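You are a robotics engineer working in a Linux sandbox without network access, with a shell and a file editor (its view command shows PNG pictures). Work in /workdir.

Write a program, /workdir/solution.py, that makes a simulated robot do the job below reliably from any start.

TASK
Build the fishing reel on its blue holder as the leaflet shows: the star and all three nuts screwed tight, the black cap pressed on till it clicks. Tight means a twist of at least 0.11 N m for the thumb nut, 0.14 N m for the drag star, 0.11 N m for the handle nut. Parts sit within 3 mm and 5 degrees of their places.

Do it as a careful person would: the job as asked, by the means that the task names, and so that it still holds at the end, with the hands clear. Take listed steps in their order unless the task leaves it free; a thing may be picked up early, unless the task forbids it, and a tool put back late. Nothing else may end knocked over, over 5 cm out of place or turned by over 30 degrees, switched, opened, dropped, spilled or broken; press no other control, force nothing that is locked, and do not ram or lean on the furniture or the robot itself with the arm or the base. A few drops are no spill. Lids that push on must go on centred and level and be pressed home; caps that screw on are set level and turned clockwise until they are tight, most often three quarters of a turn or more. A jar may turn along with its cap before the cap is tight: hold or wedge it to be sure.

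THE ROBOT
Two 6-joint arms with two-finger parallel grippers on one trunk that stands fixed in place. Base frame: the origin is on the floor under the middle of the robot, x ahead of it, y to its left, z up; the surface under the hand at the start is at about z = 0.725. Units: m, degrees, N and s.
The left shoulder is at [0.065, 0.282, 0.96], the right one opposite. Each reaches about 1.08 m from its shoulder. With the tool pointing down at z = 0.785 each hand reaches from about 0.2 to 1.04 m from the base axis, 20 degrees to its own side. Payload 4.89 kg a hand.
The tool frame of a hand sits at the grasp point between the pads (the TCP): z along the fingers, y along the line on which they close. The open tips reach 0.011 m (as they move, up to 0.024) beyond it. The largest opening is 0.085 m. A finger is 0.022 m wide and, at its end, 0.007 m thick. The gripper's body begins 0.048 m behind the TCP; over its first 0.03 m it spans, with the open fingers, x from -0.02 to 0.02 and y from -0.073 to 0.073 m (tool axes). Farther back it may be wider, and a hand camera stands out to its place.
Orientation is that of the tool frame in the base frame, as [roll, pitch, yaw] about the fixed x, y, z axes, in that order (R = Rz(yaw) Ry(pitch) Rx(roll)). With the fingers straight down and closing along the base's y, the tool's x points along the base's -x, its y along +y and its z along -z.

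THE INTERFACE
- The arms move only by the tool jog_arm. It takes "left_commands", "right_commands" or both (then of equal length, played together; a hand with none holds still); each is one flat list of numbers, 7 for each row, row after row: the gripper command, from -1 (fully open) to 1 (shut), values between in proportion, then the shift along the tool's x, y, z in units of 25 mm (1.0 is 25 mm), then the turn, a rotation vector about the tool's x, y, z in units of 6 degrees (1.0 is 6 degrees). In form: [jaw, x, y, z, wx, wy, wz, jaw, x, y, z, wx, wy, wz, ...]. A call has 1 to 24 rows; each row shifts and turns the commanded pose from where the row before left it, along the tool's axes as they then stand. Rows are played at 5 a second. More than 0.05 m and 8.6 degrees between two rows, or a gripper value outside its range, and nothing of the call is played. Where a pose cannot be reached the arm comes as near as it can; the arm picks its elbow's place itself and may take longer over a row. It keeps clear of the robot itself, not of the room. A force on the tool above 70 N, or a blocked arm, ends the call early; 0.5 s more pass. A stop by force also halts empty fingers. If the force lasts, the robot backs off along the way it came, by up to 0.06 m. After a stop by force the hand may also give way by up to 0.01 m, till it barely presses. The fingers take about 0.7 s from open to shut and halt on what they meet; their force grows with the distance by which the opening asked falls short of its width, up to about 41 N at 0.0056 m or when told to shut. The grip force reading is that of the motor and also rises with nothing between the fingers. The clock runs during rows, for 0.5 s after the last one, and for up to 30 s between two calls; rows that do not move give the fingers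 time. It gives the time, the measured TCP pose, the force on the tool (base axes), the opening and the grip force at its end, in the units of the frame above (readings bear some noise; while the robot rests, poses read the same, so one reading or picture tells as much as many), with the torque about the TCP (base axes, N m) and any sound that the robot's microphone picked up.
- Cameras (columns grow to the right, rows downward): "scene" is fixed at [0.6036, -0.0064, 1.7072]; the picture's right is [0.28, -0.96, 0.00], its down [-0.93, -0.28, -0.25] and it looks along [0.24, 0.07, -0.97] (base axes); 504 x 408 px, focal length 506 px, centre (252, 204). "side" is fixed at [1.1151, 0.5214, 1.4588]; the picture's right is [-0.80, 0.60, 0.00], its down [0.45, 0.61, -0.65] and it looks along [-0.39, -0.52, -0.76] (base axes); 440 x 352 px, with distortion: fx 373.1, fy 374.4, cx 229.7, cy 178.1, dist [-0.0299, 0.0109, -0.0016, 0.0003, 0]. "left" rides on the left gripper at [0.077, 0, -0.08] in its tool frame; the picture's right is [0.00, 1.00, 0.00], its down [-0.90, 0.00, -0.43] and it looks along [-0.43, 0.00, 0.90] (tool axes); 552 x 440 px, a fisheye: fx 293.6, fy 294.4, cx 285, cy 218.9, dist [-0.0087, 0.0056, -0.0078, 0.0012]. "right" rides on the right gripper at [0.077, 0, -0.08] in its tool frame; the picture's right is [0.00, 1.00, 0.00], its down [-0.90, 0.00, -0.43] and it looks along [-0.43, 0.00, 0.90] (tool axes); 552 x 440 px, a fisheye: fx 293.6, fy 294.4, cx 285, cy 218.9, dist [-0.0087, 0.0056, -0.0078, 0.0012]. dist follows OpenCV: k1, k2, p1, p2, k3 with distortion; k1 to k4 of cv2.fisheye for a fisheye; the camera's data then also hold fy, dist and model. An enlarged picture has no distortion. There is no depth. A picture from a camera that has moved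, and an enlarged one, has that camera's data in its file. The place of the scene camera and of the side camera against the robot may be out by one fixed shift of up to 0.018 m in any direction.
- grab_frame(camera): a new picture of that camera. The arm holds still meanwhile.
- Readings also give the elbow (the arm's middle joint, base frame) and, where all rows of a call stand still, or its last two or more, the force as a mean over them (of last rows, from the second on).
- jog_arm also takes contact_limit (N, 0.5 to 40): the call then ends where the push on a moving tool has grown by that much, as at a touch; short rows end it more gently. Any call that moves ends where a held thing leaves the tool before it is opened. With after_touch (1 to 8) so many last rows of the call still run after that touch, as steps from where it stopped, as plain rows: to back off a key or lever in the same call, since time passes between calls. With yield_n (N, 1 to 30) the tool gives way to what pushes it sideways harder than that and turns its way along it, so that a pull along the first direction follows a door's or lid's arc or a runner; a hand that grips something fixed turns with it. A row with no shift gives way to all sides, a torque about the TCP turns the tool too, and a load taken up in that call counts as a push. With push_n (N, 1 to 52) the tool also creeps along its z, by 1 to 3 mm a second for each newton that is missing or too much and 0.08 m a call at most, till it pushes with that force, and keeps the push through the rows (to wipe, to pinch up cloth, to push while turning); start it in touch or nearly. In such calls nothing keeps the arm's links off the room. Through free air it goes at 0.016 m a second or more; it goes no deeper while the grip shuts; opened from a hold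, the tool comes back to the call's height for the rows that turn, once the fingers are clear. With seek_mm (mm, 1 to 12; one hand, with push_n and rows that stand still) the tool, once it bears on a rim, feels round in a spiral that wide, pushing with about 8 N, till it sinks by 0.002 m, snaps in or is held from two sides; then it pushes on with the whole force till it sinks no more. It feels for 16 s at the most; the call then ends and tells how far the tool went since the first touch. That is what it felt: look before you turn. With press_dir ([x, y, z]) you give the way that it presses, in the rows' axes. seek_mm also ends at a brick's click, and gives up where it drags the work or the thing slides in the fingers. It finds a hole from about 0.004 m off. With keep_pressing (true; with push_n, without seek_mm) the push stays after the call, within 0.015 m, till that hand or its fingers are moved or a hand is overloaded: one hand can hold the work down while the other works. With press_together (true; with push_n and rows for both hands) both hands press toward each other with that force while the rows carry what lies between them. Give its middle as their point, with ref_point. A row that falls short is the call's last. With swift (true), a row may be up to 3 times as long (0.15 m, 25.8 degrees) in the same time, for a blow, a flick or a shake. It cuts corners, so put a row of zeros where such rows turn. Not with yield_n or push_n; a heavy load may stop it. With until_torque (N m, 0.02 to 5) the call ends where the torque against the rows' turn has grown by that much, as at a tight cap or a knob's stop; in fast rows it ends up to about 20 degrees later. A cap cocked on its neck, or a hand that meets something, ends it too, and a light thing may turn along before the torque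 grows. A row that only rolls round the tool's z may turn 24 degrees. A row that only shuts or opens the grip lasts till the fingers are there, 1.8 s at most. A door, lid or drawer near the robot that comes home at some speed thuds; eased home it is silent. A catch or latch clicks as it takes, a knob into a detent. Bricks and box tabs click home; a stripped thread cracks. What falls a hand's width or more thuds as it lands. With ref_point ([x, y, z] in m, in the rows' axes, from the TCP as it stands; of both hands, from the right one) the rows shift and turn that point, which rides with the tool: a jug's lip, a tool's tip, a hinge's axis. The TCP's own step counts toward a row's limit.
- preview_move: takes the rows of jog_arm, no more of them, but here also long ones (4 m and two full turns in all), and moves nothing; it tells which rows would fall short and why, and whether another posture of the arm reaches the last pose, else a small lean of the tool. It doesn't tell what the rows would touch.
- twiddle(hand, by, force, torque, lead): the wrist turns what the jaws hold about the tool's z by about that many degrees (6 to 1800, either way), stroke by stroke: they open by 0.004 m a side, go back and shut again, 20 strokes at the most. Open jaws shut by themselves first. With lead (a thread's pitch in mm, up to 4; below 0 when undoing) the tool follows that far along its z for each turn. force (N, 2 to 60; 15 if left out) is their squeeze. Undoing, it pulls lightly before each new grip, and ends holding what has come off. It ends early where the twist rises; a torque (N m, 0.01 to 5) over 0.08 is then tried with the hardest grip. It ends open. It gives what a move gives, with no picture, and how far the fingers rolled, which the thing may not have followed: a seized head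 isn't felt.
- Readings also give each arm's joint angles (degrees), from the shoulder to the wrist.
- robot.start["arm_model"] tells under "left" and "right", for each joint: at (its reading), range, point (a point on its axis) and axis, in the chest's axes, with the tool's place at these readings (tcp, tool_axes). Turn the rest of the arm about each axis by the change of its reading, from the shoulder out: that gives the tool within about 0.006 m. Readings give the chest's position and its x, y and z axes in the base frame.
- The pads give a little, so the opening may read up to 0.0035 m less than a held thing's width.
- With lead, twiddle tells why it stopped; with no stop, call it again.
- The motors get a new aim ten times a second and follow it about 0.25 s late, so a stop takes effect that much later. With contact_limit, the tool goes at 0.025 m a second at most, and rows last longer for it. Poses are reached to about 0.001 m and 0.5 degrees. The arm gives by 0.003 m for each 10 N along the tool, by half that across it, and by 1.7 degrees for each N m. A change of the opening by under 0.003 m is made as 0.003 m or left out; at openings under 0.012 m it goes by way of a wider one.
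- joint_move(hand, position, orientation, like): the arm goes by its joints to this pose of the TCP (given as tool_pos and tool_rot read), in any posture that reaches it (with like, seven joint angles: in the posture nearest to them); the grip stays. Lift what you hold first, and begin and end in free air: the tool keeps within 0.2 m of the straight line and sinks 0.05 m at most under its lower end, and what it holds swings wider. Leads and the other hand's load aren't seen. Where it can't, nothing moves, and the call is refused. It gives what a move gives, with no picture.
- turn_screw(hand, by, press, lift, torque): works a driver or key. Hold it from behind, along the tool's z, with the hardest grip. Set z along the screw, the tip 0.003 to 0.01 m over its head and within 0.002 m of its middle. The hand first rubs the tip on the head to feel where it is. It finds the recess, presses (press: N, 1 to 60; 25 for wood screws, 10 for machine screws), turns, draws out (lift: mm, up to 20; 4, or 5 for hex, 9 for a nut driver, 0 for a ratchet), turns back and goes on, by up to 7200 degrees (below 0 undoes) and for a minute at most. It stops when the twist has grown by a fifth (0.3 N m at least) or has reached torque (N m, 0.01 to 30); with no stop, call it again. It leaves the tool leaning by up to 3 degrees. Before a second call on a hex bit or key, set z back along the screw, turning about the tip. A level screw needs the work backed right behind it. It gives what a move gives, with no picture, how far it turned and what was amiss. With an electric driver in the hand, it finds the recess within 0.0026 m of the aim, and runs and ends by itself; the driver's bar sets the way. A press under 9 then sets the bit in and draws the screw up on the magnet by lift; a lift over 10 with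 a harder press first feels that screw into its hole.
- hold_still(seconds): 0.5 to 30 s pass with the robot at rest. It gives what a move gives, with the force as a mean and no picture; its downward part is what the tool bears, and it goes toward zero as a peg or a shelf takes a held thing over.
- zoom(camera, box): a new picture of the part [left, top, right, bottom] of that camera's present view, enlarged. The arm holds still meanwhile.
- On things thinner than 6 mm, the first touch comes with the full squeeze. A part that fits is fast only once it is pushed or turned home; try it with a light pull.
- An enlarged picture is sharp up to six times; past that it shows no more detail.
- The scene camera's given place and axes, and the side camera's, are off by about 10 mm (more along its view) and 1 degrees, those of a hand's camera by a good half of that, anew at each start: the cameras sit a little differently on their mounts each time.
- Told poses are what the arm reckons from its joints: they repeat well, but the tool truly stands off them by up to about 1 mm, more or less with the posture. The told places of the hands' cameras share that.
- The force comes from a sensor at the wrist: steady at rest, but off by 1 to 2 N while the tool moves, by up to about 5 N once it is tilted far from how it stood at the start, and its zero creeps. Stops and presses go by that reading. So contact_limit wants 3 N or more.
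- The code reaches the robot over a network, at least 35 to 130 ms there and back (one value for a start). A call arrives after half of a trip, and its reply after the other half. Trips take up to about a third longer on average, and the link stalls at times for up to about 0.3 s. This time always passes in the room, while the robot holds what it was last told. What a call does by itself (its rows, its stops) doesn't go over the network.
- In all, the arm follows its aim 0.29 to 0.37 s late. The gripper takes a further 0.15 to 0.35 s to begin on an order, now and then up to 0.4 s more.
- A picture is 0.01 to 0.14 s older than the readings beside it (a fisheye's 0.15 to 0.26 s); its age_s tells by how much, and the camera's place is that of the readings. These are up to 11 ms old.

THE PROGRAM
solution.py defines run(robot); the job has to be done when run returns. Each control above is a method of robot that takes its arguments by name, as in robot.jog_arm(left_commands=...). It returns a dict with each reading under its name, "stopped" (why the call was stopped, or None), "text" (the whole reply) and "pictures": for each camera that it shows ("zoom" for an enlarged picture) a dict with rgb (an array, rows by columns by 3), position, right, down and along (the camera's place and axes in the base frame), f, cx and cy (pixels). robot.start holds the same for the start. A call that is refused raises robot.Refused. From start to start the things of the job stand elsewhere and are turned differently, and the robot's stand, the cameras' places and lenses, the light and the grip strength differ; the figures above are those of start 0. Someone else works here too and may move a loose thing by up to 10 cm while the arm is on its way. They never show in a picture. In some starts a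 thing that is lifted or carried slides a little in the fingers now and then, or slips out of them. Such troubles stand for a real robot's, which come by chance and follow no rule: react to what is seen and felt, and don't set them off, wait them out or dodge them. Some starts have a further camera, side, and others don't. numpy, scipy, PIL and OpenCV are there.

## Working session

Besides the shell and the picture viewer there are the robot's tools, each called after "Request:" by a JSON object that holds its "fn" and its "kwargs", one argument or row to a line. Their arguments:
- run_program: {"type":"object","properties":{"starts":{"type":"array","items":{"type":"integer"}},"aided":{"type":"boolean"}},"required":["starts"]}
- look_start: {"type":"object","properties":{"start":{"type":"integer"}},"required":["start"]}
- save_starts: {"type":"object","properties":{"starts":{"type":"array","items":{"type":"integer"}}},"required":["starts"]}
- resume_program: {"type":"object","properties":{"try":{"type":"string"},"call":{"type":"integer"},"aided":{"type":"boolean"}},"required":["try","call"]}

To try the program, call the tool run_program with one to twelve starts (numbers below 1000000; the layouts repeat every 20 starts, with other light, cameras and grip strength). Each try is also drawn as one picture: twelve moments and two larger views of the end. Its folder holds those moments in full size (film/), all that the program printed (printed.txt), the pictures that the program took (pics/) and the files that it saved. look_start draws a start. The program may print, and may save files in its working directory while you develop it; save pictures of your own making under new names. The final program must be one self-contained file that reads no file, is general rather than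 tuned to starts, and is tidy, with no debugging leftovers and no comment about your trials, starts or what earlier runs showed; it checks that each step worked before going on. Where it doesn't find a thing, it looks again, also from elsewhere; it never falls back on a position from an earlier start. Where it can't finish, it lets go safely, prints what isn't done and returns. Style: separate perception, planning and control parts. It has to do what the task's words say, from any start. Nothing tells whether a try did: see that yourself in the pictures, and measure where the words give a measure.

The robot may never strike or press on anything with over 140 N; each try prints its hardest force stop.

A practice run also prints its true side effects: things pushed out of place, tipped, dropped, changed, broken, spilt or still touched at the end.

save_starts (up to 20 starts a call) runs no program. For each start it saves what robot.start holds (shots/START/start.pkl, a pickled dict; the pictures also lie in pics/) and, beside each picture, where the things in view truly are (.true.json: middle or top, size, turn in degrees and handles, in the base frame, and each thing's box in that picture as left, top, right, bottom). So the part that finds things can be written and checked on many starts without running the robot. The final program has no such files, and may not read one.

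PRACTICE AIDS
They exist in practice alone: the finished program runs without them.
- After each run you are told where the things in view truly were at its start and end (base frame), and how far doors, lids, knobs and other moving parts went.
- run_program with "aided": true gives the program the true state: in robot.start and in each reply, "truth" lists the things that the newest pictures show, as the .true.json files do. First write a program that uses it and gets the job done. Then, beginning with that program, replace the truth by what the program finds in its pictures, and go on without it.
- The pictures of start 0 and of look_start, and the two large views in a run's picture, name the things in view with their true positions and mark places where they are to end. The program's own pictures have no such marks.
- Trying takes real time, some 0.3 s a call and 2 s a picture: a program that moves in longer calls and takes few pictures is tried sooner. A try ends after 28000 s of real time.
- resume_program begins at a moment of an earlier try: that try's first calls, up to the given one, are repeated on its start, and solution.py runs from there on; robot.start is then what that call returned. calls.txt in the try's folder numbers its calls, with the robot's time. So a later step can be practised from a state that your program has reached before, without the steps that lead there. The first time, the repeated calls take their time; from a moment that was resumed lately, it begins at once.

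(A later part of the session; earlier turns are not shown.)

```bash
cd /workdir; cat src/70_job.py
```

```text
# ----------------------------------------------------------------------------
# The job
# ----------------------------------------------------------------------------

AHEAD = np.array([800.0, 0.0, BOARD_Z])     # the middle of the area in which the holder is looked for
ATTEMPTS = 9
SURE = 0.45          # the share of a part's edges that must be seen to believe a fit
# How far a part may be from where it is expected: along x, y and z, and about them.
GRIPPED = (0.8, 0.8, 0.15, 0.3, 0.3, 2.0)
CARRIED = (0.3, 0.3, 0.3, 0.3, 0.3, 1.0)
ON_SHAFT = (0.5, 0.5, 2.0, 0.3, 0.3, 10.0)


@dataclass
class Load:
    """A part in a hand: the tool's pose in the part's frame, the hand's way out, and where the part came from."""
    hand: Hand
    part: Part
    grasp: Pose
    lead: np.ndarray
    origin: Pose

    def follow(self):
        self.part.body = self.part.body.at(self.hand.pose @ self.grasp.inverse())

    def skin(self):
        return np.r_[self.hand.skin(), self.grasp.inverse()(self.part.body.shape.skin)]


def distinct(places):
    """Leaves out those of some circles that an earlier one covers."""
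    earlier = []
    for foot, span in places:
        if all(np.linalg.norm(foot - other) + span > reach + 8 for other, reach in earlier):
            earlier.append((foot, span))
            yield foot, span


class Job:
    """Leads the hands through the leaflet.  `load` is the part in a hand, and `sought` the one last gone for."""

    def __init__(self, robot):
        self.hands = {side: Hand(robot, side) for side in SIDES}
        self.overhead = Overhead(robot)
        self.bench = Bench(placed(*AHEAD))
        self.load, self.sought = None, self.bench.holder

    # -- getting about

    def go(self, hand, goal):
        relief = self.bench.relief()
        hand.travel(cleared(hand.side, goal, hand.skin(), relief), hand.skin(), relief)

    def park(self, *but):
        """Takes the hands out of the way, the lower one first."""
        for hand in sorted(self.hands.values(), key=lambda hand: hand.pose.p[2]):
            home = Pose(tool_axes(0, 0), (430.0, 430.0 * SIDES[hand.side], 1000.0))
            if hand.side not in but and np.linalg.norm(hand.pose.p - home.p) > 10:
                self.go(hand, home)

    def call(self, side, opening):
        """Gets one hand ready, with the other out of the way."""
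        self.park(side)
        self.hands[side].open(opening)
        return self.hands[side]

    def let_go(self, hand):
        load, self.load = self.load, None
        hand.open()
        if load and load.hand is hand:
            hand.move(pulled_in(hand.side, hand.aim @ Pose(p=load.lead)), 10.0)
        self.rise(hand)

    def rise(self, hand):
        hand.move(cleared(hand.side, hand.aim.raised(10), hand.skin(), self.bench.relief()), 25.0)

    # -- finding things

    def calibrate(self, hand):
        """Finds how the hand's camera sits on its mount, and with it the holder's place."""
        holder, sightings = self.bench.holder.body, []
        guess = holder.pose
        for pose in calibration_poses(hand.side, holder.middle):
            self.go(hand, pose)
            view = hand.look(holder.at(guess).corners, (45.0, 18.0, 12.0)[min(len(sightings), 2)])
            support, seen = fit_holder(view, guess if sightings else find_holder(view, guess.p, 130.0))
            if support > SURE:
                sightings.append((view.camera @ hand.mount.inverse(), view.camera.inverse() @ seen))
                hand.mount, guess, miss = fit_mount(sightings, holder)
        if len(sightings) < 4 or miss > 0.5:
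            raise Trouble(f"the {hand.side} camera could not be set by the holder")
        return guess

    def scan(self):
        """A sharp view of the board and the table around it."""
        self.park()
        centre = self.bench.board.pose.p[:2]
        return self.overhead.scan(centre - (215, 440), centre + (200, 440))

    def overlook(self, point, radius):
        """A hand's view of the table around a point."""
        side, tool = plan_overlook(point, 330.0, self.bench.relief())
        hand = self.call(side, 85.0)
        self.go(hand, tool)
        return hand.look(point + at_height(circle(radius), 0.0), 0.0)

    def places_of_holder(self):
        """Where the holder seems to be: as the view from above has it, then as the hands' do."""
        self.park()
        yield find_holder(self.overhead.glance(), AHEAD, 400.0)
        for cell in AHEAD + np.outer((0, 1, -1), (0.0, 200.0, 0.0)):
            yield find_holder(self.overlook(cell, 200.0), cell, 180.0)

    def measure_holder(self):
        """The holder's pose, as the cameras of both hands have it."""
        for rough in self.places_of_holder():
            self.bench = Bench(rough)
            with suppress(Trouble):
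                left, right = [self.calibrate(self.call(side, 85.0)) for side in SIDES]
                return left.toward(right, 0.5)
        raise Trouble("the holder is not to be found")

    def prepare(self):
        """Finds the holder, sets the three cameras by it, and finds the parts."""
        holder = self.measure_holder()
        self.bench = Bench(placed(*holder.p[:2], BOARD_Z, holder.yaw))
        view = self.scan()
        _, camera = fit_camera(view, self.bench.board)
        self.overhead.camera = camera @ view.camera.inverse() @ self.overhead.camera
        view.camera = camera
        self.bench.survey(view)
        if self.bench.missing():
            self.search(LEAFLET[0], holder.p)

    def look_twice(self, hand, tool, part, margin):
        """Two views of a part from around a tool pose."""
        views, bench = [], self.bench
        others = [] if part is bench.holder else bench.bodies(part)
        points = np.concatenate([p.body.corners for p in bench.reel]) if part is bench.holder else part.body.corners
        for pose in viewpoints(hand.side, tool, hand.mount, hand.skin(), part.body, others, bench.relief()):
            self.go(hand, pose)
            views.append(hand.look(points, margin))
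        return views

    def sight(self, hand, step, tool):
        """Measures the reel from above the tool pose in which the hand is going to work on it."""
        views = self.look_twice(hand, tool.raised(step.entry - step.seat + 20), self.bench.holder, 4.0)
        if self.bench.measure_reel(views, step) < 0.3:
            raise Trouble("the holder is not where it was")

    def locate(self, hand, part, tool):
        """Measures a loose part from above the tool pose in which it is to be taken."""
        views = self.look_twice(hand, tool.raised(part.body.shape.height), part, 14.0)
        support, body = track(views, part.body, self.bench.bodies(part), RESTING, (8, 8, 13))
        if body.shape.height < THIN:
            body = body.at(body.pose.raised(max(0.0, -self.bench.ground.gap(body.corners))))
        part.body = body
        if support < SURE - 0.1 * (body.pose.tilt > FALLEN) or not self.bench.bears(part):
            raise Lost(f"the {part.kind} is not where it was")

    def glimpse(self, hand, part, doubt, spans):
        """Measures a part that is right before the hand, as far as it is in sight; returns the support of the fit."""
        view = hand.look(part.body.corners, max(spans) + 2.0)
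        support, body = track([view], part.body, self.bench.bodies(part), doubt, spans)
        within_reach = hand.held is None or body.corners[:, 2].max() > hand.pose(hand.skin())[:, 2].min()
        if support > SURE and within_reach:
            part.body = body
        return support

    def examine(self, part, foot, span):
        """Measures a part that may lie any way up around a point; tells whether it is there."""
        bench, shape = self.bench, part.body.shape
        side, tool = plan_overlook(foot + 0.6 * shape.radius * UP, 125 + 1.5 * (shape.radius + span), bench.relief())
        part.body = Body(shape, placed(*foot))
        views = self.look_twice(self.call(side, 85.0), tool, part, span + shape.radius / 2)
        support, part.body = fit_anyhow(views, part.kind, foot, bench.around(foot, part), span)
        failures = sum(np.linalg.norm(pose.p - part.body.middle) < shape.radius + 25 for pose in part.shunned)
        return bench.bears(part) and support - 0.04 * failures > (0.37 if shape.radius > 40 else 0.54)

    def on_its_shaft(self, part, step):
        """Looks whether a lost part has dropped on its own shaft."""
        bench, seat = self.bench, self.bench.seat(step)
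        part.body = part.body.at(seat.raised(step.proud))
        side, tool = plan_overlook(seat.p, 170.0, bench.relief())
        views = self.look_twice(self.call(side, 85.0), tool, part, 30.0)
        support, part.body = track(views, part.body, bench.bodies(), ON_SHAFT, (2, 2, 45))
        return support > 0.54 and part.body.pose.p[2] > seat.p[2] - min(3.5, 0.67 * part.body.shape.height)

    def places_to_look(self, kind, survey, near):
        """Where a missing part may lie and how far from there: as the view from above has it, then as the hands' do."""
        bench, radius = self.bench, SHAPES[kind].radius
        changed, strange, reel = survey.changes(bench.backdrop), bench.unexplained(survey), bench.holder.body.pose
        for pixels in (changed & strange, strange, changed):
            yield from product(islice(bench.suspects(kind, survey, pixels), 2), [radius / 2 + 4])
            if pixels is strange and radius < 20:
                yield reel((74.0, 0.0, 0.0)), 25.0
        if radius < 20:
            yield np.array([*reel.p[:2], bench.relief().without_posts().under(reel((0.0, 25.0, 0.0)))]), 34.0
        cells = bench.board.pose([(x, y, 0.0) for x in (-110, 70) for y in (-280, -90, 90, 280)])
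        for cell in sorted(cells, key=lambda cell: np.linalg.norm(cell - near)):
            survey = Survey(self.overlook(cell, 130.0), bench.board)
            yield from product(islice(bench.suspects(kind, survey, bench.unexplained(survey)), 1), [radius / 2 + 4])

    def search(self, step, near):
        """Finds the part that is lost, and any other that is no longer where it was."""
        bench, survey = self.bench, Survey(self.scan(), self.bench.board)
        bench.loose = [part for part in bench.loose if part is not self.sought]
        bench.forget_strays(survey)
        at_reel = np.linalg.norm((near - bench.seat(step).p)[:2]) < 25
        for kind in bench.missing():
            part = Part(kind, Body(SHAPES[kind], Pose()), self.sought.shunned if kind == self.sought.kind else [])
            places = islice(distinct(self.places_to_look(kind, survey, near)), None if kind == step.kind else 4)
            if (at_reel and kind == step.kind and self.on_its_shaft(part, step)
                    or any(self.examine(part, foot, span) for foot, span in places)):
                bench.add(part)
            at_reel = False

    # -- carrying a part

    def take(self, hand, part, carry):
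        """Grips a part and measures how it lies in the fingers."""
        tool, origin = part.body.pose @ carry.grasp, part.body.pose
        above = tool @ Pose(p=carry.lead)
        start = cleared(hand.side, above, hand.skin(), self.bench.relief(), 5.0)
        self.go(hand, start.raised(6))
        hand.settle(start)
        way = line(hand.side, start, above, 5.0) + line(hand.side, above, tool, 5.0)
        part.shunned.append(tool)
        if hand.play(way, contact_limit=6.0) and hand.pose.p[2] > tool.p[2] + 1.5:
            raise Lost(f"the fingers met something beside the {part.kind}")
        hand.shut_on(carry.site.width)
        part.shunned.pop()
        self.glimpse(hand, part, GRIPPED, (4, 4, 0))
        self.load = Load(hand, part, part.body.pose.inverse() @ hand.pose, carry.lead, origin)

    def check_grasp(self, span=11.0):
        """Measures the part in the fingers anew, as it may have slid up or down."""
        load = self.load
        load.hand.rest()
        load.follow()
        self.glimpse(load.hand, load.part, CARRIED, (0.5, 0.5, span))
        load.grasp = load.part.body.pose.inverse() @ load.hand.pose

    def lift(self):
        """Draws the load straight up off its peg or shaft; lets go of it if it is fast."""
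        hand, part = self.load.hand, self.load.part
        height = max(18.0, 3.0 - self.bench.relief(part).gap(part.body.pose(part.body.shape.skin)))
        if hand.move(hand.aim.raised(height), 3.0, contact_limit=7.0):
            self.load.follow()
            self.let_go(hand)
            raise Trouble(f"the {part.kind} does not come free")

    def bring(self, goal):
        """Lifts the load and carries it to just above whatever stands at a goal."""
        hand, relief, skin = self.load.hand, self.bench.relief(self.load.part), self.load.skin()
        self.lift()
        hand.travel(cleared(hand.side, goal @ self.load.grasp, skin, relief, 12.0), skin, relief)
        self.check_grasp()

    def set_down(self, goal):
        """Puts the load on the board and lets go of it."""
        hand = self.load.hand
        self.bring(goal)
        tool = goal @ self.load.grasp
        hand.settle(tool.raised(max(6.0, self.load.part.body.pose.p[2] - goal.p[2] - 8)))
        hand.lower(tool.p[2] - 2.0, 5.0)
        self.load.follow()
        self.let_go(hand)

    def descend(self, step, goal):
        """Lowers the load on its shaft as far as it goes; tells whether that is far enough."""
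        hand, part = self.load.hand, self.load.part
        for _ in range(4):
            tool = goal @ self.load.grasp
            _, drop = fit_in(tool(skin_at(hand.held, True)), self.bench.relief(part), 0.0, step.drop)
            met = hand.lower(tool.p[2] + (drop or -1.5), 6.0)
            self.check_grasp()
            if part.body.pose.p[2] - goal.p[2] < max(drop, step.proud) + 2.0:
                return True
            if met and not hand.feel_round(part.body.pose.p, 7.0):
                break
        return False

    def insert(self, step, goal):
        """Threads the load on its shaft; returns the goal, turned as the part has gone on."""
        hand, part = self.load.hand, self.load.part
        for _ in range(3):
            self.bring(goal)
            if part.kind not in PERIODS or step.twist:
                goal = placed(*goal.p, part.body.pose.yaw)
            tool, entry = goal @ self.load.grasp, step.entry - step.seat + 2.5
            hand.settle(tool.raised(part.body.pose.p[2] - goal.p[2] - 8))
            if hand.pose.p[2] > tool.p[2] + entry + 10 and not hand.lower(tool.p[2] + entry + 8, 6.0):
                hand.settle(tool.raised(entry))
            if self.descend(step, goal):
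                return goal
        raise Trouble(f"the {part.kind} does not go down its shaft")

    # -- the steps

    def fetch(self, part, step, planner):
        """Measures a part and takes it as a planner has it; returns its goal, or None if it is in its place."""
        self.sought = part
        carry = planner(self.bench, part, step)
        if carry:
            hand = self.call(carry.side, carry.site.width + PLAY)
            if planner is plan_fitting:
                self.sight(hand, step, carry.goal @ carry.grasp)
            self.locate(hand, part, part.body.pose @ carry.grasp)
            if self.bench.in_place(part, step):
                return None
            carry = planner(self.bench, part, step, [hand.side])
            if not carry:
                raise Trouble(f"the {part.kind} lies otherwise than was thought")
            self.take(hand, part, carry)
            return carry.goal
        part.shunned.append(part.body.pose)
        raise Lost(f"the {part.kind} cannot be taken as it lies")

    def relay(self, part):
        """Moves a part to a better place on the board, or turns it over there."""
        goal = self.fetch(part, next(step for step in LEAFLET if step.kind == part.kind), plan_relay)
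        if goal:
            turned = max(self.load.origin.tilt, goal.tilt) > FALLEN or goal.tilt > 1
            self.set_down(goal)
            foot = np.array([*part.body.middle[:2], BOARD_Z])
            if turned and not self.examine(part, foot, part.body.shape.radius / 2 + 6):
                raise Lost(f"the {part.kind} has not stayed where it was put")

    def place(self, step):
        """Takes a part of the step's kind to its place on the reel."""
        bench = self.bench
        part = min((part for part in bench.loose if part.kind == step.kind), default=None,
                   key=lambda part: np.linalg.norm(part.body.pose.p - bench.seat(step).p))
        if part is None:
            raise Lost(f"no {step.kind} is in sight")
        for _ in range(4):
            if bench.in_place(part, step) or plan_fitting(bench, part, step):
                break
            self.relay(part)
        goal = not bench.in_place(part, step) and self.fetch(part, step, plan_fitting)
        if goal:
            hand, goal = self.load.hand, self.insert(step, goal)
            self.load, part.body = None, part.body.at(goal.raised(step.proud))
            hand.open()
            support = self.glimpse(hand, part, ON_SHAFT, (1, 1, 12))
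            self.rise(hand)
            if support < SURE / 2:
                raise Lost(f"the {part.kind} is not to be seen on its shaft")
        if not bench.in_place(part, step):
            raise Trouble(f"the {part.kind} does not sit in its place")
        bench.loose.remove(part)
        bench.fitted.append(part)
        part.body = part.body.at(placed(*bench.seat(step).p, part.body.pose.yaw).raised(step.proud))

    def screw(self, step):
        """Spins the last part down its thread, stroke by stroke, and tightens it until it has twice borne its twist."""
        bench, part, site = self.bench, self.bench.fitted[-1], TURNING_SITES[step.kind]
        strokes = plan_strokes(site, bench.seat(step), bench.relief(part).without_margin())
        hand, pace = self.call(strokes.side, site.width + PLAY), min(20.0, 500 / site.width)
        self.sight(hand, step, strokes.next(part, bench.seat(step))[0])
        seat = bench.seat(step)
        tool, span = strokes.next(part, seat)
        self.go(hand, tool.raised(10))
        snug, limit, tight = False, SNUG, 0     # a false alarm raises the limit for the next few strokes
        for _ in range(int(5000 / (strokes.span - 30 * (part.kind in PERIODS)))):
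            hand.settle(tool)
            self.glimpse(hand, part, ON_SHAFT, (1, 1, 6))
            zero = hand.twist(seat.p)
            hand.grip(0.0)
            if hand.opening < 0.7 * site.width:
                bench.fitted.remove(part)
                raise Lost(f"the {part.kind} is not on its thread")
            hand.move(hand.aim.raised(-1.5))
            if snug:
                twist = hand.tighten(seat.p, 0.3 * pace, zero, 1.4 * step.twist)
                snug = twist > 0.7 * SNUG
                tight = (tight + (twist > step.twist)) * snug
                limit = limit if snug else min(limit + 0.05, 0.2)
            else:
                snug = hand.spin(seat.p, span, pace, limit)
                limit = max(limit - 0.01, SNUG)
            part.body = part.body.at(part.body.pose.swung(seat.p, hand.pose.yaw - tool.yaw))
            if tight == 2:
                break
            tool, span = strokes.next(part, seat)
            hand.swing(seat.p, swing_between(hand.side, hand.aim, tool), 23.0)
        self.glimpse(hand, part, ON_SHAFT, (1, 1, 6))
        self.rise(hand)
        if tight < 2 or part.body.pose.p[2] > seat.p[2] + 2.5:
            raise Trouble(f"the {part.kind} is not tight on its seat")

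    def press(self, step):
        """Presses the last part home with the finger tips."""
        bench, part = self.bench, self.bench.fitted[-1]
        side, tool = plan_touch(part.body.pose((0.0, 0.0, part.body.shape.height)), bench.relief(part))
        hand = self.call(side, 25.0)
        hand.grip(0.0)
        self.go(hand, tool.raised(12))
        hand.settle(tool.raised(5))
        if hand.lower(tool.p[2] - 5, 5.0):
            hand.press(step.push)
        self.rise(hand)
        if not any(hand.clicked for hand in self.hands.values()):
            raise Trouble(f"the {part.kind} has not clicked")
        part.body = part.body.at(placed(*bench.seat(step).p))

    def do(self, number, step):
        """Does what is left of a step; before the first, clears the parts that the reel would hem in."""
        for part in self.bench.loose if number == 0 else []:
            if hemmed_in(self.bench, part):
                self.relay(part)
        if len(self.bench.fitted) == number:
            self.place(step)
        if step.twist:
            self.screw(step)
        if step.push:
            self.press(step)

    # -- coping with trouble

    def free_hands(self):
        """Puts back what is held, and takes the hands out of the way."""
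        if self.load and self.load.hand.held:
            with suppress(Trouble):
                self.check_grasp(40.0)
                self.set_down(self.load.origin)
        for hand in self.hands.values():
            if hand.held or hand.pose.p[2] < 950:
                self.let_go(hand)
                hand.move(pulled_in(hand.side, hand.aim.raised(max(0.0, 870 - hand.aim.p[2]))))
        self.load = None
        self.park()

    def persist(self, number, step):
        """Tries a step until it has worked, putting back what is held and searching for what is lost in between."""
        trouble, in_vain = None, 0
        for hand in self.hands.values():
            hand.clicked = False
        for _ in range(ATTEMPTS):
            try:
                if trouble:
                    near = self.load.hand.pose.p if self.load else self.sought.body.pose.p
                    self.free_hands()
                    if isinstance(trouble, Lost):
                        self.search(step, near)
                        in_vain += all(part.kind != step.kind for part in self.bench.loose)
                return self.do(number, step)
            except Trouble as error:
                trouble = error
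                print(f"Step {number + 1}, {step.kind}: {trouble}")
                if in_vain == 2:
                    break
        raise trouble

    def build(self):
        done = 0
        try:
            self.prepare()
            for step in LEAFLET:
                self.persist(done, step)
                done += 1
        except Exception as trouble:     # whatever it was, the hands must still let go
            print(f"Stopped: {trouble}.  Not done: {', '.join(step.kind for step in LEAFLET[done:])}.")
        with suppress(Trouble):
            self.free_hands()


def run(robot):
    Job(robot).build()
```

```bash
cd /workdir; cat src/00_head.py src/10_solids.py src/25_steps.py
```

```text
"""Builds the fishing reel on its holder, in the order of the leaflet.

Lengths are millimetres, forces newtons and angles degrees; only the classes
Hand and Overhead deal in the robot's units.  The file runs from geometry and
the shapes of the parts through perception, planning and control to the job.
"""
import re
from contextlib import suppress
from dataclasses import dataclass, field, replace
from functools import cached_property, lru_cache
from itertools import islice, product, takewhile

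import cv2
import numpy as np
from scipy.optimize import least_squares, linprog
from scipy.spatial import ConvexHull
from scipy.spatial.transform import Rotation

# ----------------------------------------------------------------------------
# Geometry
# ----------------------------------------------------------------------------

UP = np.array([0.0, 0.0, 1.0])


class Trouble(Exception):
    """A step did not work."""


def turn(axis, degrees):
    """Rotation matrix about an axis."""
    axis = np.asarray(axis, float)
    return Rotation.from_rotvec(axis / np.linalg.norm(axis) * np.radians(degrees)).as_matrix()


def wrap(degrees, period=360.0):
    return (degrees + period / 2) % period - period / 2


def unit(v):
    return v / np.maximum(np.linalg.norm(v, axis=-1, keepdims=True), 1e-12)


class Pose:
    """A rigid placement: the columns of R are its axes, p is its origin."""

    def __init__(self, R=None, p=(0.0, 0.0, 0.0)):
        self.R = np.eye(3) if R is None else np.array(R, float)
        self.p = np.array(p, float)

    def __matmul__(self, other):
        return Pose(self.R @ other.R, self.R @ other.p + self.p)

    def __call__(self, points):
        return np.asarray(points, float) @ self.R.T + self.p

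    def inverse(self):
        return Pose(self.R.T, -self.R.T @ self.p)

    def shifted(self, by):
        return Pose(self.R, self.p + np.asarray(by, float))

    def raised(self, by):
        return self.shifted((0.0, 0.0, by))

    def swung(self, centre, degrees, axis=UP):
        """This pose turned about a line through a point."""
        R = turn(axis, degrees)
        return Pose(R @ self.R, R @ (self.p - centre) + centre)

    def toward(self, other, share):
        step = Rotation.from_matrix(self.R.T @ other.R).as_rotvec()
        return Pose(self.R @ Rotation.from_rotvec(share * step).as_matrix(), self.p + share * (other.p - self.p))

    @property
    def yaw(self):
        return np.degrees(np.arctan2(self.R[1, 0], self.R[0, 0]))

    @property
    def tilt(self):
        return np.degrees(np.arccos(np.clip(self.R[2, 2], -1, 1)))


def placed(x=0.0, y=0.0, z=0.0, yaw=0.0):
    return Pose(turn(UP, yaw), (x, y, z))


def tool_axes(heading, lean):
    """Fingers down and leaning by `lean` toward `heading`; the camera is on the other side."""
    return turn(UP, 180.0 + heading) @ turn((0, 1, 0), lean) @ turn((1, 0, 0), 180.0)


def angle_between(a, b):
    return np.degrees(Rotation.from_matrix(a.R.T @ b.R).magnitude())


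def circle(radius, x=0.0, y=0.0):
    a = np.linspace(0, 2 * np.pi, 72, endpoint=False)
    return np.c_[x + radius * np.cos(a), y + radius * np.sin(a)]


def rectangle(x0, x1, y0, y1):
    return np.array([(x0, y0), (x1, y0), (x1, y1), (x0, y1)], float)


def hull(*outlines):
    points = np.concatenate(outlines)
    return points[ConvexHull(points).vertices]


def along_outline(outline, step):
    """Evenly spaced points of a closed outline, and its direction at each."""
    sides = np.roll(outline, -1, 0) - outline
    lengths = np.linalg.norm(sides, axis=1)
    ends = np.cumsum(lengths)
    count = max(16, int(ends[-1] / step))
    at = (np.arange(count) + 0.5) * ends[-1] / count
    i = np.searchsorted(ends, at)
    directions = sides[i] / lengths[i, None]
    return outline[i] + directions * (at - ends[i] + lengths[i])[:, None], directions


def at_height(points, z):
    return np.c_[points, np.full(len(points), z)]


FACES = np.r_[at_height(circle(1.0)[::2], 0.0), [UP, -UP]]


@dataclass
class Block:
    """A convex prism; `shows` names those of its edges that can be relied on in a picture."""
    outline: np.ndarray
    low: float
    high: float
    shows: str = "top bottom sides"
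    bevel: float = 0.0


class Shape:
    """A rigid thing made of blocks.  A hole is (x, y, radius, z of its mouth, 1 up or -1 down, bevel)."""

    def __init__(self, blocks, holes=()):
        self.blocks = blocks
        layers = [at_height(b.outline, z) for b in blocks for z in (b.low, b.high)]
        self.corners = np.concatenate(layers)
        self.middle = (self.corners.min(0) + self.corners.max(0)) / 2
        self.radius = np.linalg.norm(self.corners - self.middle, axis=1).max()
        self.height = self.corners[:, 2].max()
        self.limits = [np.maximum(a @ FACES.T, b @ FACES.T).max(0) for a, b in zip(layers[::2], layers[1::2])]
        self.step = np.clip(self.radius / 14, 1.0, 2.0)
        rims = [(b.outline, z, up, 1, b.bevel) for b in blocks
                for name, z, up in (("top", b.high, 1), ("bottom", b.low, -1)) if name in b.shows]
        rims += [(circle(r, x, y)[::-1], z, up, 0, bevel) for x, y, r, z, up, bevel in holes]
        rows = [np.zeros((0, 8))]
        for outline, z, up, walled, bevel in rims:
            points, directions = along_outline(outline, self.step)
            inward = directions[:, ::-1] * (-1, 1)
            for inset, drop in {(bevel, 0.0), (0.0, bevel)}:
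                rows.append(np.c_[at_height(points + inset * inward, z - up * drop), at_height(directions, 0.0),
                                  np.tile((up, walled), (len(points), 1))])
        self.rims = np.concatenate(rows)

    @cached_property
    def centre(self):
        """The centre of mass."""
        volumes = [ConvexHull(b.outline).volume * (b.high - b.low) for b in self.blocks]
        return np.average([(*b.outline.mean(0), (b.low + b.high) / 2) for b in self.blocks], 0, volumes)

    @cached_property
    def skin(self):
        """Points all over the surface, closer together on small blocks."""
        points = []
        for b in self.blocks:
            centre = b.outline.mean(0)
            size = np.linalg.norm(b.outline - centre, axis=1).max()
            step = np.clip(size / 7, 3.0, 7.0)
            wall = np.r_[along_outline(b.outline, step)[0], b.outline[::1 + len(b.outline) // 12]]
            points += [at_height(wall, z) for z in np.linspace(b.low, b.high, 2 + int((b.high - b.low) / step))]
            for share in np.arange(1, size / step) * step / size:
                face = along_outline(centre + share * (b.outline - centre), step)[0]
                points += [at_height(face, b.low), at_height(face, b.high)]
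        return np.concatenate(points)

    def edges(self, eye):
        """Points and directions of the edges that face an eye, all in the shape's own frame."""
        points, directions, up, walled = self.rims[:, :3], self.rims[:, 3:6], self.rims[:, 6], self.rims[:, 7]
        sight = eye - points
        seen = (sight[:, 2] * up > 0) | (walled * np.sum(np.cross(directions, UP) * sight, 1) > 0)
        points, directions = [points[seen]], [directions[seen]]
        for b in self.blocks:
            if "sides" in b.shows:
                sides, sight = np.roll(b.outline, -1, 0) - b.outline, eye[:2] - b.outline
                facing = sides[:, 1] * sight[:, 0] > sides[:, 0] * sight[:, 1]
                heights = np.arange(b.low + 1.0, b.high - 0.9, self.step * 1.5)
                for corner in b.outline[facing != np.roll(facing, 1)]:
                    points.append(np.c_[np.tile(corner, (len(heights), 1)), heights])
                    directions.append(np.tile(UP, (len(heights), 1)))
        return np.concatenate(points), np.concatenate(directions)

    def reach_of_rays(self, starts, ends, grown):
        """How far along each ray (0 to 1) the shape, grown by a margin, is last left; -1 if it is missed."""
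        far = np.full(len(starts), -1.0)
        rays = ends - starts
        nearest = np.clip(np.sum((self.middle - starts) * rays, 1) / np.sum(rays * rays, 1), 0, 1)
        close = np.linalg.norm(starts + nearest[:, None] * rays - self.middle, axis=1) < self.radius + 2 * abs(grown)
        if close.any():
            offset, slope = starts[close] @ FACES.T - grown, rays[close] @ FACES.T
            slope[np.abs(slope) < 1e-9] = 1e-9
            for limits in self.limits:
                t = (limits - offset) / slope
                enter, leave = np.where(slope < 0, t, 0).max(1), np.where(slope > 0, t, 1).min(1)
                far[close] = np.maximum(far[close], np.where(enter < leave, leave, -1))
        return far


@dataclass(eq=False)
class Body:
    """A shape somewhere in the base frame."""
    shape: Shape
    pose: Pose

    def at(self, pose):
        return Body(self.shape, pose)

    @property
    def middle(self):
        return self.pose(self.shape.middle)

    @property
    def corners(self):
        return self.pose(self.shape.corners)

    @cached_property
    def relief(self):
        """The corner of a millimetre grid under the body, and the body's heights on that grid, with a margin."""
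        low, high = np.floor(self.corners.min(0) - 3), np.ceil(self.corners.max(0) + 3)
        x, y = np.mgrid[low[0]:high[0], low[1]:high[1]]
        cells, inverse = np.c_[x.ravel(), y.ravel()], self.pose.inverse()
        far = self.shape.reach_of_rays(inverse(at_height(cells, low[2])), inverse(at_height(cells, high[2])), 1.2)
        return low[:2].astype(int), np.where(far < 0, 0, low[2] + far * (high[2] - low[2])).reshape(x.shape)

    def hides(self, points, eye, grown):
        inverse = self.pose.inverse()
        return self.shape.reach_of_rays(inverse(points), inverse(eye), grown) > 0

    def share_inside(self, others, depth):
        """How much of the surface lies deep in other bodies."""
        points = self.pose(self.shape.skin[::1 + len(self.shape.skin) // 200])
        return sum(other.hides(points, points + 0.01, -depth).mean() for other in others)


def disc(radius):
    return cv2.getStructuringElement(cv2.MORPH_ELLIPSE, (2 * radius + 1,) * 2)


class Relief:
    """The height of everything on the table, on a millimetre grid."""
    ORIGIN, SIZE = np.array([200, -750]), (1100, 1500)

    def __init__(self, heights):
        self.heights, self.wider = heights, {}

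    def with_bodies(self, bodies):
        heights = self.heights.copy()
        for body in bodies:
            corner, patch = body.relief
            i, j = corner - self.ORIGIN
            window = heights[i:i + patch.shape[0], j:j + patch.shape[1]]
            np.maximum(window, patch, out=window)
        return Relief(heights)

    def widened(self, by):
        if by not in self.wider:
            self.wider[by] = Relief(cv2.dilate(self.heights, disc(by)))
        return self.wider[by]

    def without_margin(self):
        return Relief(cv2.erode(self.heights, disc(1)))

    def without_posts(self):
        return Relief(cv2.morphologyEx(self.heights, cv2.MORPH_OPEN, disc(7)))

    def under(self, points):
        cells = np.clip(np.rint(points[..., :2] - self.ORIGIN), 0, np.subtract(self.heights.shape, 1)).astype(int)
        return self.heights[cells[..., 0], cells[..., 1]]

    def gap(self, points):
        """How far points could sink before one of them touches."""
        return float(np.min(points[:, 2] - self.under(points)))


def dropped(body, ground, bias=(0.0, 0.0, 0.0)):
    """A body let down on a relief and tipped until it rests; `bias` shifts its centre of mass."""
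    for _ in range(12):
        centre, points = body.pose(body.shape.centre) + bias, body.pose(body.shape.skin)
        x, y, _ = (points - centre).T
        rise, *tip = linprog([1, 0, 0], np.c_[-np.ones_like(x), -y, x], points[:, 2] - ground.under(points),
                             bounds=[(None, None), (-0.1, 0.1), (-0.1, 0.1)]).x
        if np.hypot(*tip) < 0.004:
            break
        body = body.at(body.pose.swung(centre, np.degrees(np.hypot(*tip)), (*tip, 0.0)).raised(rise))
    return body.at(body.pose.raised(-ground.gap(body.pose(body.shape.skin))))


@dataclass(frozen=True)
class Site:
    """Where a part is held: across a wall from `low` to `top`, at any heading or at the given ones.

    Coming from above, the finger tips go down to the height `tips`.
    """
    width: float
    low: float
    top: float
    tips: float = 0.0
    at: tuple = CENTRE
    headings: tuple = tuple(range(-180, 180, 5))
    cost: float = 0.0
    frame: Pose = Pose()


SITES = {
    "spool": [Site(55.0, 0.0, 46.0, 30.0)],
    "plate": [Site(9.5, 14.0, 61.0, 36.0, DRIVE)],
    "ratchet": [Site(25.6, 0.0, 7.0, -2.5)],
    "pinion": [Site(12.8, 0.0, 15.0, 2.5)],
    "gear": [Site(33.6, 0.0, 10.0)],
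    "carbon washer": [Site(30.0, 0.0, 1.8, -5.0)],
    "steel washer": [Site(30.0, 0.0, 1.8, -5.0)],
    "sleeve": [Site(16.0, 0.0, 20.5, 5.0)],
    "cover": [Site(18.0, 30.0, 41.0, 31.8)],
    "thumb nut": [Site(15.8, 0.0, 13.0, 2.5)],
    "cap": [Site(24.0, 0.0, 13.5, 6.0)],
    "star": [Site(50.0, 0.0, 8.6, headings=tuple(range(-180, 180, 60)))],
    "crank": [Site(18.0, 0.0, 8.0, 0.8, headings=(*range(-100, -79, 5), *range(80, 101, 5)))]
             + [Site(18.0, 6.5, 24.4, 10.0, (0.0, y), cost=1.0) for y in (-42.0, 42.0)],
    "handle nut": [Site(16.0, 0.0, 13.7, 2.5)],
}
TURNING_SITES = {kind: replace(SITES[kind][0], tips=tips)
                 for kind, tips in (("thumb nut", 6.5), ("star", 2.0), ("handle nut", 6.0))}
# Further sites for a fallen part: the cover's body, the plate's shaft end and faces, and the ends of a round part.
SPARE_SITES = {
    "cover": [Site(80.0, 0.0, 30.0, headings=(45, 90, 135, 225, 270, 315), cost=1.0)],
    "plate": [Site(9.5, 36.0, 61.0, at=DRIVE, cost=0.1)]
             + [Site(4.0, 16.0, 40.0, headings=(0, 180), cost=1.0,
                     frame=placed(z=2.0, yaw=yaw) @ Pose(turn((1, 0, 0), -90))) for yaw in range(-135, 136, 45)],
    **{kind: [Site(SHAPES[kind].height, -7.0, 7.0, headings=(0, 180), cost=1.0,
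                   frame=SIDEWAYS.raised(SHAPES[kind].height / 2))]
       for kind in ("spool", "ratchet", "pinion", "gear", "sleeve", "thumb nut", "cap", "handle nut")},
}

THIN = 3.0     # parts lower than this are washers
# The turn about its axis after which a part looks the same; the others are round.
PERIODS = {"plate": 360.0, "cover": 360.0, "crank": 180.0, "star": 60.0}
# The parts that are the same either way up.
REVERSIBLE = {"ratchet", "pinion", "gear", "carbon washer", "steel washer", "sleeve", "thumb nut", "star"}


@dataclass(frozen=True)
class Step:
    """One part of the leaflet: its place on the holder, and the part whose shaft takes it.

    `entry` is the height of its foot where the close fit begins.  A part with a `twist` (N m) is
    screwed at least that tight and one with a `push` (N) is pressed on; until then it rests `proud` of its seat.
    """
    kind: str
    at: tuple
    seat: float
    entry: float
    onto: str
    proud: float = 0.0
    twist: float = 0.0
    push: float = 0.0

    @property
    def drop(self):
        """How far the part may slide down its shaft by itself."""
        return min(10.0, self.entry - self.seat - 5.0)


LEAFLET = [
    Step("spool", CENTRE, 24.0, 105.0, "holder"),
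    Step("plate", CENTRE, 72.0, 116.0, "holder"),
    Step("ratchet", DRIVE, 76.0, 135.0, "plate"),
    Step("pinion", CENTRE, 80.0, 105.0, "holder"),
    Step("gear", DRIVE, 83.0, 135.0, "plate"),
    Step("carbon washer", DRIVE, 93.0, 135.0, "plate"),
    Step("steel washer", DRIVE, 94.8, 135.0, "plate"),
    Step("carbon washer", DRIVE, 96.6, 135.0, "plate"),
    Step("steel washer", DRIVE, 98.4, 135.0, "plate"),
    Step("sleeve", DRIVE, 100.2, 135.0, "plate"),
    Step("cover", CENTRE, 76.0, 95.0, "plate"),
    Step("thumb nut", STUDS[0], 106.0, 116.0, "holder", 5.0, twist=0.11),
    Step("thumb nut", STUDS[1], 106.0, 116.0, "holder", 5.0, twist=0.11),
    Step("cap", CENTRE, 106.0, 117.0, "cover", 2.0, push=55.0),
    Step("star", DRIVE, 122.0, 135.0, "plate", 4.5, twist=0.14),
    Step("crank", DRIVE, 131.7, 151.0, "plate"),
    Step("handle nut", DRIVE, 141.0, 151.0, "plate", 4.5, twist=0.11),
]

# How high the board's pegs hold some of the parts.
PERCHES = {"plate": 10.0, "ratchet": 5.0, "gear": 5.0, "carbon washer": 8.0, "steel washer": 8.0, "star": 4.0}

# Logarithms of red over green, of blue over green and of green, each against the board's wood.
PAINTS = {
    "wood": (0.0, 0.0, 0.0), "table": (-0.35, 0.21, 0.0), "grey": (-0.15, 0.35, -0.1), "black": (-0.15, 0.35, -1.0),
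    "brass": (0.05, -0.45, -0.3), "gleam": (-0.17, -0.08, 0.45), "braid": (-0.35, -0.9, 0.0), "red": (0.8, 0.35, -1.3),
    "blue": (-0.7, 1.0, -0.9),
}
STEEL = {"grey": 1.0, "black": 0.6}
DARK = {"black": 1.0, "grey": 0.6}
BRASS = {"brass": 1.0, "gleam": 1.0, "braid": 0.6}
COLOURS = {
    "spool": {**BRASS, "braid": 1.0}, "plate": {**STEEL, "brass": 0.6}, "ratchet": DARK, "pinion": BRASS,
    "gear": BRASS, "carbon washer": DARK, "steel washer": STEEL, "sleeve": STEEL, "cover": {"red": 1.0},
    "thumb nut": STEEL, "cap": DARK, "star": BRASS, "crank": {"grey": 1.0, "black": 1.0},
    "handle nut": {"blue": 1.0, "black": 0.3},
}
```

```bash
cd /workdir; cat src/40_survey.py; cat src/20_shapes.py | sed -n 1,100p
```

```text
def top_view(view, image, corner, size, step=1.0):
    """An image of a view as laid on the level of a pose; rows run along the pose's x and columns along its y."""
    cells = np.float32(rectangle(0, 100, 0, 100))
    pixels = np.float32(view.project(corner(at_height(step * cells, 0.0))))
    return cv2.warpPerspective(image, cv2.getPerspectiveTransform(pixels, cells[:, ::-1].copy()), size[::-1])


def find_holder(view, around, span):
    """The holder's rough place: a red disc in a blue square."""
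    rgb, valid = (top_view(view, image, placed(*(around[:2] - span), BOARD_Z + 18), (int(span),) * 2, 2.0)
                  for image in (view.rgb, view.valid))
    valid = valid > 0
    r, g, b = np.moveaxis(np.log(np.float32(rgb) + 8), -1, 0)
    radius = 2.0 * np.hypot(*np.mgrid[-32:33, -32:33])
    red, blue = (np.maximum(0, cv2.filter2D(valid * (tint - np.median(tint[valid])), -1, area / area.sum()))
                 for tint, area in ((r - g, radius < 38), (b - (r + g) / 2, (radius > 42) & (radius < 56))))
    score = red * blue
    return placed(*(around[:2] - span + 2.0 * np.array(np.unravel_index(score.argmax(), score.shape))), BOARD_Z)


def fit_holder(view, rough):
    """The holder's pose as one view has it, starting from a rough place."""
    body = Body(HOLDER, rough)
    body = search([view], body, [], (18, 18, 24), 3.0)[1]
    body = search([view], body, [], (3, 3, 5), 0.7)[1]
    for slack in (2.0, 0.9):
        support, body = refine([view], body, [], (10, 10, 10, 1.5, 1.5, 3.0), slack=slack)
    return support, body.pose


def fit_camera(view, board):
    """The true pose of a camera that looks down on the whole board."""
    rough = Body(Shape(BOARD.blocks + NEST.blocks + HOLDER.blocks[:3]), find_holder(view, board.pose.p, 120.0))
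    fits = [search([view], rough.at(rough.pose @ placed(yaw=yaw)), [], (15, 15, 42), 3.0)
            for yaw in np.arange(-2, 2.1, 0.5)]
    body = max(fits, key=lambda fit: fit[0])[1]
    for slack in (4.0, 2.0, 0.9):
        support, body = refine([view], body, [], (20, 20, 20, 1.0, 1.0, 2.0), slack=slack)
    return support, board.pose @ body.pose.inverse() @ view.camera


def silhouette(view, bodies, margin=0.0):
    """The pixels that some bodies cover."""
    mask = np.zeros(view.valid.shape, np.uint8)
    for body in bodies:
        for b in body.shape.blocks:
            corners = body.pose(np.r_[at_height(b.outline, b.low), at_height(b.outline, b.high)])
            outline = cv2.convexHull(np.int32(np.clip(view.project(corners), -9999, 9999)))
            cv2.fillConvexPoly(mask, outline, 1)
            if margin:
                cv2.polylines(mask, [outline], True, 1, min(200, 1 + int(2 * margin * view.scale(body.middle))))
    return mask > 0


class Survey:
    """Searches one view of the table, by colour first and then by edges."""

    def __init__(self, view, board):
        self.view, self.board = view, board
        self.scale = view.f / np.linalg.norm(view.camera.p - view.on_level(view.centre, BOARD_Z))
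        self.tones = np.log(cv2.GaussianBlur(np.float32(view.rgb), (0, 0), 1.0) + 6)
        wood = silhouette(view, [board]) & ~silhouette(view, view.hand) & (view.valid > 0)
        r, g, b = np.moveaxis(self.tones - np.median(self.tones[wood], 0), -1, 0)
        self.paint, least = np.zeros_like(view.valid), np.full_like(g, np.inf)
        for number, (u, v, w) in enumerate(PAINTS.values()):
            miss = (r - g - u) ** 2 + (b - g - v) ** 2 + 0.09 * (g - w) ** 2
            self.paint[miss < least], least = number, np.minimum(miss, least)
        self.plain = (self.paint < 2) & (least < 0.04) & (view.valid > 0)

    def tint(self, shares):
        """How much each pixel looks like a mix of paints."""
        return np.float32([shares.get(name, 0.0) for name in PAINTS])[self.paint] * self.view.valid

    def clutter(self, bodies):
        """The cells of a relief that other things take up around the board, or that are out of sight."""
        free = self.plain | silhouette(self.view, [self.board, *bodies], 2.0)
        taken = 1 - top_view(self.view, np.uint8(free), placed(*Relief.ORIGIN, TABLE_Z), Relief.SIZE)
        for operation, size in ((cv2.MORPH_OPEN, 5), (cv2.MORPH_CLOSE, 9), (cv2.MORPH_OPEN, 17)):
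            taken = cv2.morphologyEx(taken, operation, np.ones((size, size)))
        return taken > 0

    def pegs(self, bodies):
        """Small things that stand on the board."""
        free = silhouette(self.view, [self.board]) & ~silhouette(self.view, bodies, 1.0) & (self.view.valid > 0)
        free = cv2.erode(np.float32(free), np.ones((5, 5)))
        warmth = free * (self.tones @ np.float32([2, -1, -1]))
        fine, coarse = (cv2.GaussianBlur(warmth, (0, 0), blur) / (cv2.GaussianBlur(free, (0, 0), blur) + 1e-3)
                        for blur in (1.1 * self.scale, 5.0 * self.scale))
        contrast = (fine - coarse) * cv2.erode(free, np.ones((3, 3)))
        peaks = (contrast == cv2.dilate(contrast, np.ones((int(9 * self.scale),) * 2))) & (contrast > 0.15)
        tops = self.view.on_level(np.argwhere(peaks)[:, ::-1], BOARD_Z + 6)
        return [Body(PEG, placed(*top[:2], BOARD_Z)) for top in tops]

    def large_things(self):
        """The pixels of whatever is wider than any part."""
        shrink = 0.25 / self.scale
        taken = cv2.resize(np.uint8(~self.plain), None, fx=shrink, fy=shrink, interpolation=cv2.INTER_AREA)
        taken = cv2.morphologyEx(taken, cv2.MORPH_CLOSE, disc(1))
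        taken = cv2.dilate(cv2.erode(taken, disc(13), borderValue=1), disc(14))
        return cv2.resize(taken, self.plain.shape[::-1], interpolation=cv2.INTER_NEAREST) > 0

    def changes(self, earlier):
        """The pixels that are not as in an earlier view from the same place."""
        rgb, known = earlier.laid_on(self.view)
        difference = self.tones - np.log(cv2.GaussianBlur(np.float32(rgb), (0, 0), 1.0) + 6)
        changed = np.uint8((np.abs(difference - np.median(difference[known], 0)).max(2) > 0.18) | ~known)
        return cv2.morphologyEx(changed, cv2.MORPH_OPEN, disc(2)) > 0

    def spots(self, tint, kind, count):
        """The pixels at which patches of a colour and of about a part's size stand out most."""
        shrink = min(1.0, 12 / (np.ptp(SHAPES[kind].corners[:, 1]) * self.scale))
        small = cv2.resize(tint, None, fx=shrink, fy=shrink, interpolation=cv2.INTER_AREA)
        score = cv2.GaussianBlur(small, (0, 0), 3.5) - 1.5 * cv2.GaussianBlur(small, (0, 0), 8.0)
        peaks = np.argwhere((score == cv2.dilate(score, np.ones((7, 7)))) & (score > 0.015))
        return (peaks[np.argsort(-score[tuple(peaks.T)])[:count], ::-1] + 0.5) / shrink - 0.5

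    def likeness(self, body, tint, covered):
        """How well a body's outline holds a patch of its colour, with nothing but board and table around it."""
        seen = ~covered & (self.view.valid > 0)
        inside, rim, around = (silhouette(self.view, [body], margin) & seen for margin in (0, 1, 4))
        around &= ~rim
        return tint[inside].sum() / (inside.sum() + 40) - 0.6 * (~self.plain[around]).sum() / (around.sum() + 40)

    def fit_at(self, kind, pixel, ground, others):
        """The fits of a standing part around a pixel."""
        shape, view, fits = SHAPES[kind], self.view, []
        perch = PERCHES.get(kind, 0.0)
        level = min(BOARD_Z, ground.under(view.on_level(pixel, BOARD_Z + shape.centre[2]))[0])
        span, step = 0.9 * shape.radius, max(0.8, shape.radius / 18)
        for pose in at_all_headings(kind, [Pose()]):
            centre = pose(shape.centre)
            body = Body(shape, pose.shifted(view.on_level(pixel, level + centre[2])[0] - centre))
            fits.append(search([view], body, others, (span, span, 0), step))
        for _, body in sorted(fits, key=lambda fit: -fit[0])[:3]:
            lying = [body] + [dropped(body, ground, bias) for bias in 4 * FACES[:36:9]]
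            for i, body in enumerate(lying):
                if all(angle_between(body.pose, other.pose) > 2 for other in lying[:i]):
                    if body.pose.tilt < 1 and body.pose.p[2] > BOARD_Z - 1:
                        body = body.at(body.pose.raised(perch))
                    body = search([view], body, others, (7, 7, 0), 0.8)[1]
                    yield refine([view], body, others, (3, 3, 0.2, 0.3, 0.3, 5), slack=1.5)

    def find(self, kinds, ground, others):
        """Standing parts of the given kinds, one for each entry where it is seen."""
        missing, found = list(kinds), []
        aside = self.large_things()
        for least in (0.45, 0.36, 0.28):
            known = others + [part.body for part in found]
            covered, fits = silhouette(self.view, known + self.view.hand, 0.8), []
            for kind in set(missing):
                tint = self.tint(COLOURS[kind]) * ~covered
                for pixel in self.spots(tint * ~aside, kind, 8 if SHAPES[kind].radius < 20 else 5):
                    near = [b for b in known if np.linalg.norm(self.view.project(b.middle) - pixel) < 140 * self.scale]
                    for support, body in self.fit_at(kind, pixel, ground, near):
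                        score = support * self.likeness(body, tint, covered) - 0.04 * (body.pose.tilt > 30)
                        fits.append((score, kind, body))
            for score, kind, body in sorted(fits, key=lambda fit: -fit[0]):
                if score > least and kind in missing:
                    outline = silhouette(self.view, [body])
                    taken = silhouette(self.view, [part.body for part in found], 0.8)
                    if taken[outline].mean() < 0.6 and covered[outline].mean() < 0.85:
                        missing.remove(kind)
                        found.append(Part(kind, body))
        return found


# ----------------------------------------------------------------------------
# The robot's hand and the reel.  A part's frame has its origin in the middle
# of its foot, z up, and its axes along the holder's when it is fitted.
# ----------------------------------------------------------------------------

TABLE_Z = 725.0
BOARD_Z = 737.0
CENTRE = (0.0, 0.0)
DRIVE = (0.0, -24.0)
STUDS = ((-33.4, 5.9), (33.4, 5.9))
PILLARS = ((-20.0, -28.6), (20.0, -28.6))
LOBED = hull(circle(40.0), circle(23.0, *DRIVE))


def rod(radius, low, high, at=CENTRE, shows="top bottom sides", bevel=0.0):
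    return Block(circle(radius, *at), low, high, shows, bevel)


def bore(radius, height, bevel, at=CENTRE):
    """The two mouths of a hole that goes right through."""
    return [(*at, radius, height, 1, bevel), (*at, radius, 0.0, -1, bevel)]


def ring(radius, height, bevel, bore_radius, bore_bevel):
    return Shape([rod(radius, 0.0, height, bevel=bevel)], bore(bore_radius, height, bore_bevel))


def star_point(degrees):
    outline = np.array([(8.0, -4.2), (22.6, -2.1), (25.0, 0.0), (22.6, 2.1), (8.0, 4.2)])
    return Block(outline @ turn(UP, degrees)[:2, :2].T, 0.2, 8.6, "top bottom")


HOLDER = Shape(
    [Block(rectangle(-50, 50, -50, 50), 0.0, 9.3, "top"), rod(39.8, 10.0, 23.8, shows="top"),
     rod(40.4, 21.0, 21.8, shows="top"), rod(2.5, 24.0, 103.0, shows="top sides"), rod(1.3, 103.0, 105.0, shows=""),
     Block(rectangle(36, 48, -24, 36), 40.0, 62.0, "")]
    + [rod(3.5, 10.0, 10.5, (x, y), "top") for x in (-42, 42) for y in (-42, 42)]
    + [rod(3.5, 24.0, 72.0, at, "top sides") for at in PILLARS]
    + [block for at in STUDS for block in (rod(4.0, 24.0, 72.0, at, "top sides"), rod(2.5, 72.0, 113.0, at, "sides"),
                                           rod(1.3, 113.0, 116.0, at, ""))])

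BOARD = Shape([Block(rectangle(-160, 120, -325, 325), -12.0, 0.0, "top")])
NEST = Shape([Block(rectangle(52, 62, -30, 30) @ turn(UP, a)[:2, :2], 0.0, 8.0, "top") for a in range(0, 360, 90)])
PEG = Shape([rod(3.5, 0.0, 9.0)])

SHAPES = {
    "spool": Shape([rod(28.0, 0.0, 3.0, bevel=0.5), rod(26.0, 3.0, 43.0, shows="sides"),
                    rod(28.0, 43.0, 46.0, bevel=0.5), rod(8.0, 46.0, 56.0, shows="top sides", bevel=0.5)],
                   bore(2.8, 56.0, 0.5)),
    "plate": Shape([Block(LOBED, 0.0, 4.0), rod(4.75, 4.0, 61.0, DRIVE), rod(2.5, 61.0, 78.0, DRIVE, "sides")],
                   bore(8.4, 4.0, 0.0) + bore(2.9, 4.0, 0.0, STUDS[0]) + bore(2.9, 4.0, 0.0, STUDS[1])),
    "ratchet": ring(12.8, 7.0, 0.0, 5.4, 0.8),
    "pinion": ring(6.3, 15.0, 0.0, 2.9, 0.7),
    "gear": ring(16.7, 10.0, 0.0, 5.4, 0.8),
    "carbon washer": ring(15.0, 1.8, 0.0, 5.4, 0.0),
    "steel washer": ring(15.0, 1.8, 0.4, 5.4, 0.4),
    "sleeve": ring(8.0, 20.5, 0.4, 5.3, 0.6),
    "cover": Shape([Block(LOBED, 0.0, 30.0), rod(9.0, 30.0, 41.0, shows="top sides", bevel=0.4),
                    Block(hull(circle(37.7), circle(20.7, *DRIVE)), 0.0, 0.5, "bottom")],
                   [(0, 0, 3.3, 41.0, 1, 0.4), (*DRIVE, 8.8, 30.0, 1, 0.0)]
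                   + [(*at, 2.9, 30.0, 1, 0.0) for at in STUDS]),
    "thumb nut": ring(7.9, 13.0, 0.4, 2.9, 0.4),
    "cap": Shape([rod(11.9, 0.0, 13.5, bevel=0.6)], [(0, 0, 9.2, 0.0, -1, 1.0)]),
    "star": Shape([rod(10.1, 0.0, 9.3, shows="top bottom", bevel=0.4)] + [star_point(a) for a in range(30, 390, 60)],
                  bore(5.3, 9.3, 0.5)),
    "crank": Shape([rod(9.0, 0.0, 8.4, bevel=0.4), Block(rectangle(-6, 6, -45, 45), 0.0, 3.0, "top bottom")]
                   + [block for y in (-42, 42)
                      for block in (rod(9.0, 6.5, 24.4, (0, y)), rod(6.0, 24.4, 27.6, (0, y), "top"))],
                   bore(2.9, 8.4, 0.4)),
    "handle nut": Shape([rod(7.95, 0.0, 13.7), rod(6.0, 13.7, 15.7, shows="top")], [(0, 0, 2.9, 0.0, -1, 0.0)]),
}

CAMERA_MOUNT = Pose(turn((0, 1, 0), -25.45) @ turn(UP, 90.0), (77.0, 0.0, -80.0))
SIDEWAYS = Pose([[0, 0, 1], [1, 0, 0], [0, 1, 0]])


def tip_depth(opening):
    """How far the finger tips reach past the grasp point."""
    return np.sqrt(57.1 ** 2 - (opening / 2 - 5) ** 2) - 32.46


@lru_cache(maxsize=None)
def hand_shape(opening):
    """The gripper as profiles in the tool's y and z, drawn out along its x."""
    y, z, knee = opening / 2, tip_depth(opening), 62 + 0.13 * opening
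    finger = [(rectangle(y, y + 7.5, z - 37.5, z), 11),
              ([(y + 7, z - 40), (y + 14, z - 40), (y + 14, z - 10), (y + 11, z - 7), (y + 7, z - 7)], 7.5),
              ([(y, z - 55), (y + 33, z - 57), (y + 33, z - 46), (y + 19, z - 36), (y, z - 37)], 14),
              ([(max(y, 7), z - 42), (y + 14, z - 42), (y + 14, z - 55), (max(y, 7), z - 55), (7, -70), (22, -78)], 20),
              ([(y + 20, z - 50), (y + 33, z - 50), (knee, -68), (knee, -90), (knee - 25, -90)], 10)]
    blocks = [Block(hull(np.multiply(profile, (side, 1))), -half, half) for profile, half in finger for side in (1, -1)]
    palm = [((-22, 22, -70, -48), -20, 20), ((-44, 44, -105, -66), -20, 20), ((-38, 38, -150, -95), -38, 38),
            ((-48, 48, -290, -150), -48, 48), ((-19, 19, -125, -77), -54, -20), ((-18, 18, -112, -74), 59, 98)]
    return Shape(blocks + [Block(rectangle(*box), low, high) for box, low, high in palm])


def fingers_in_view(tool, opening):
    return Body(Shape(hand_shape(round(opening)).blocks[:10]), tool @ SIDEWAYS)
```

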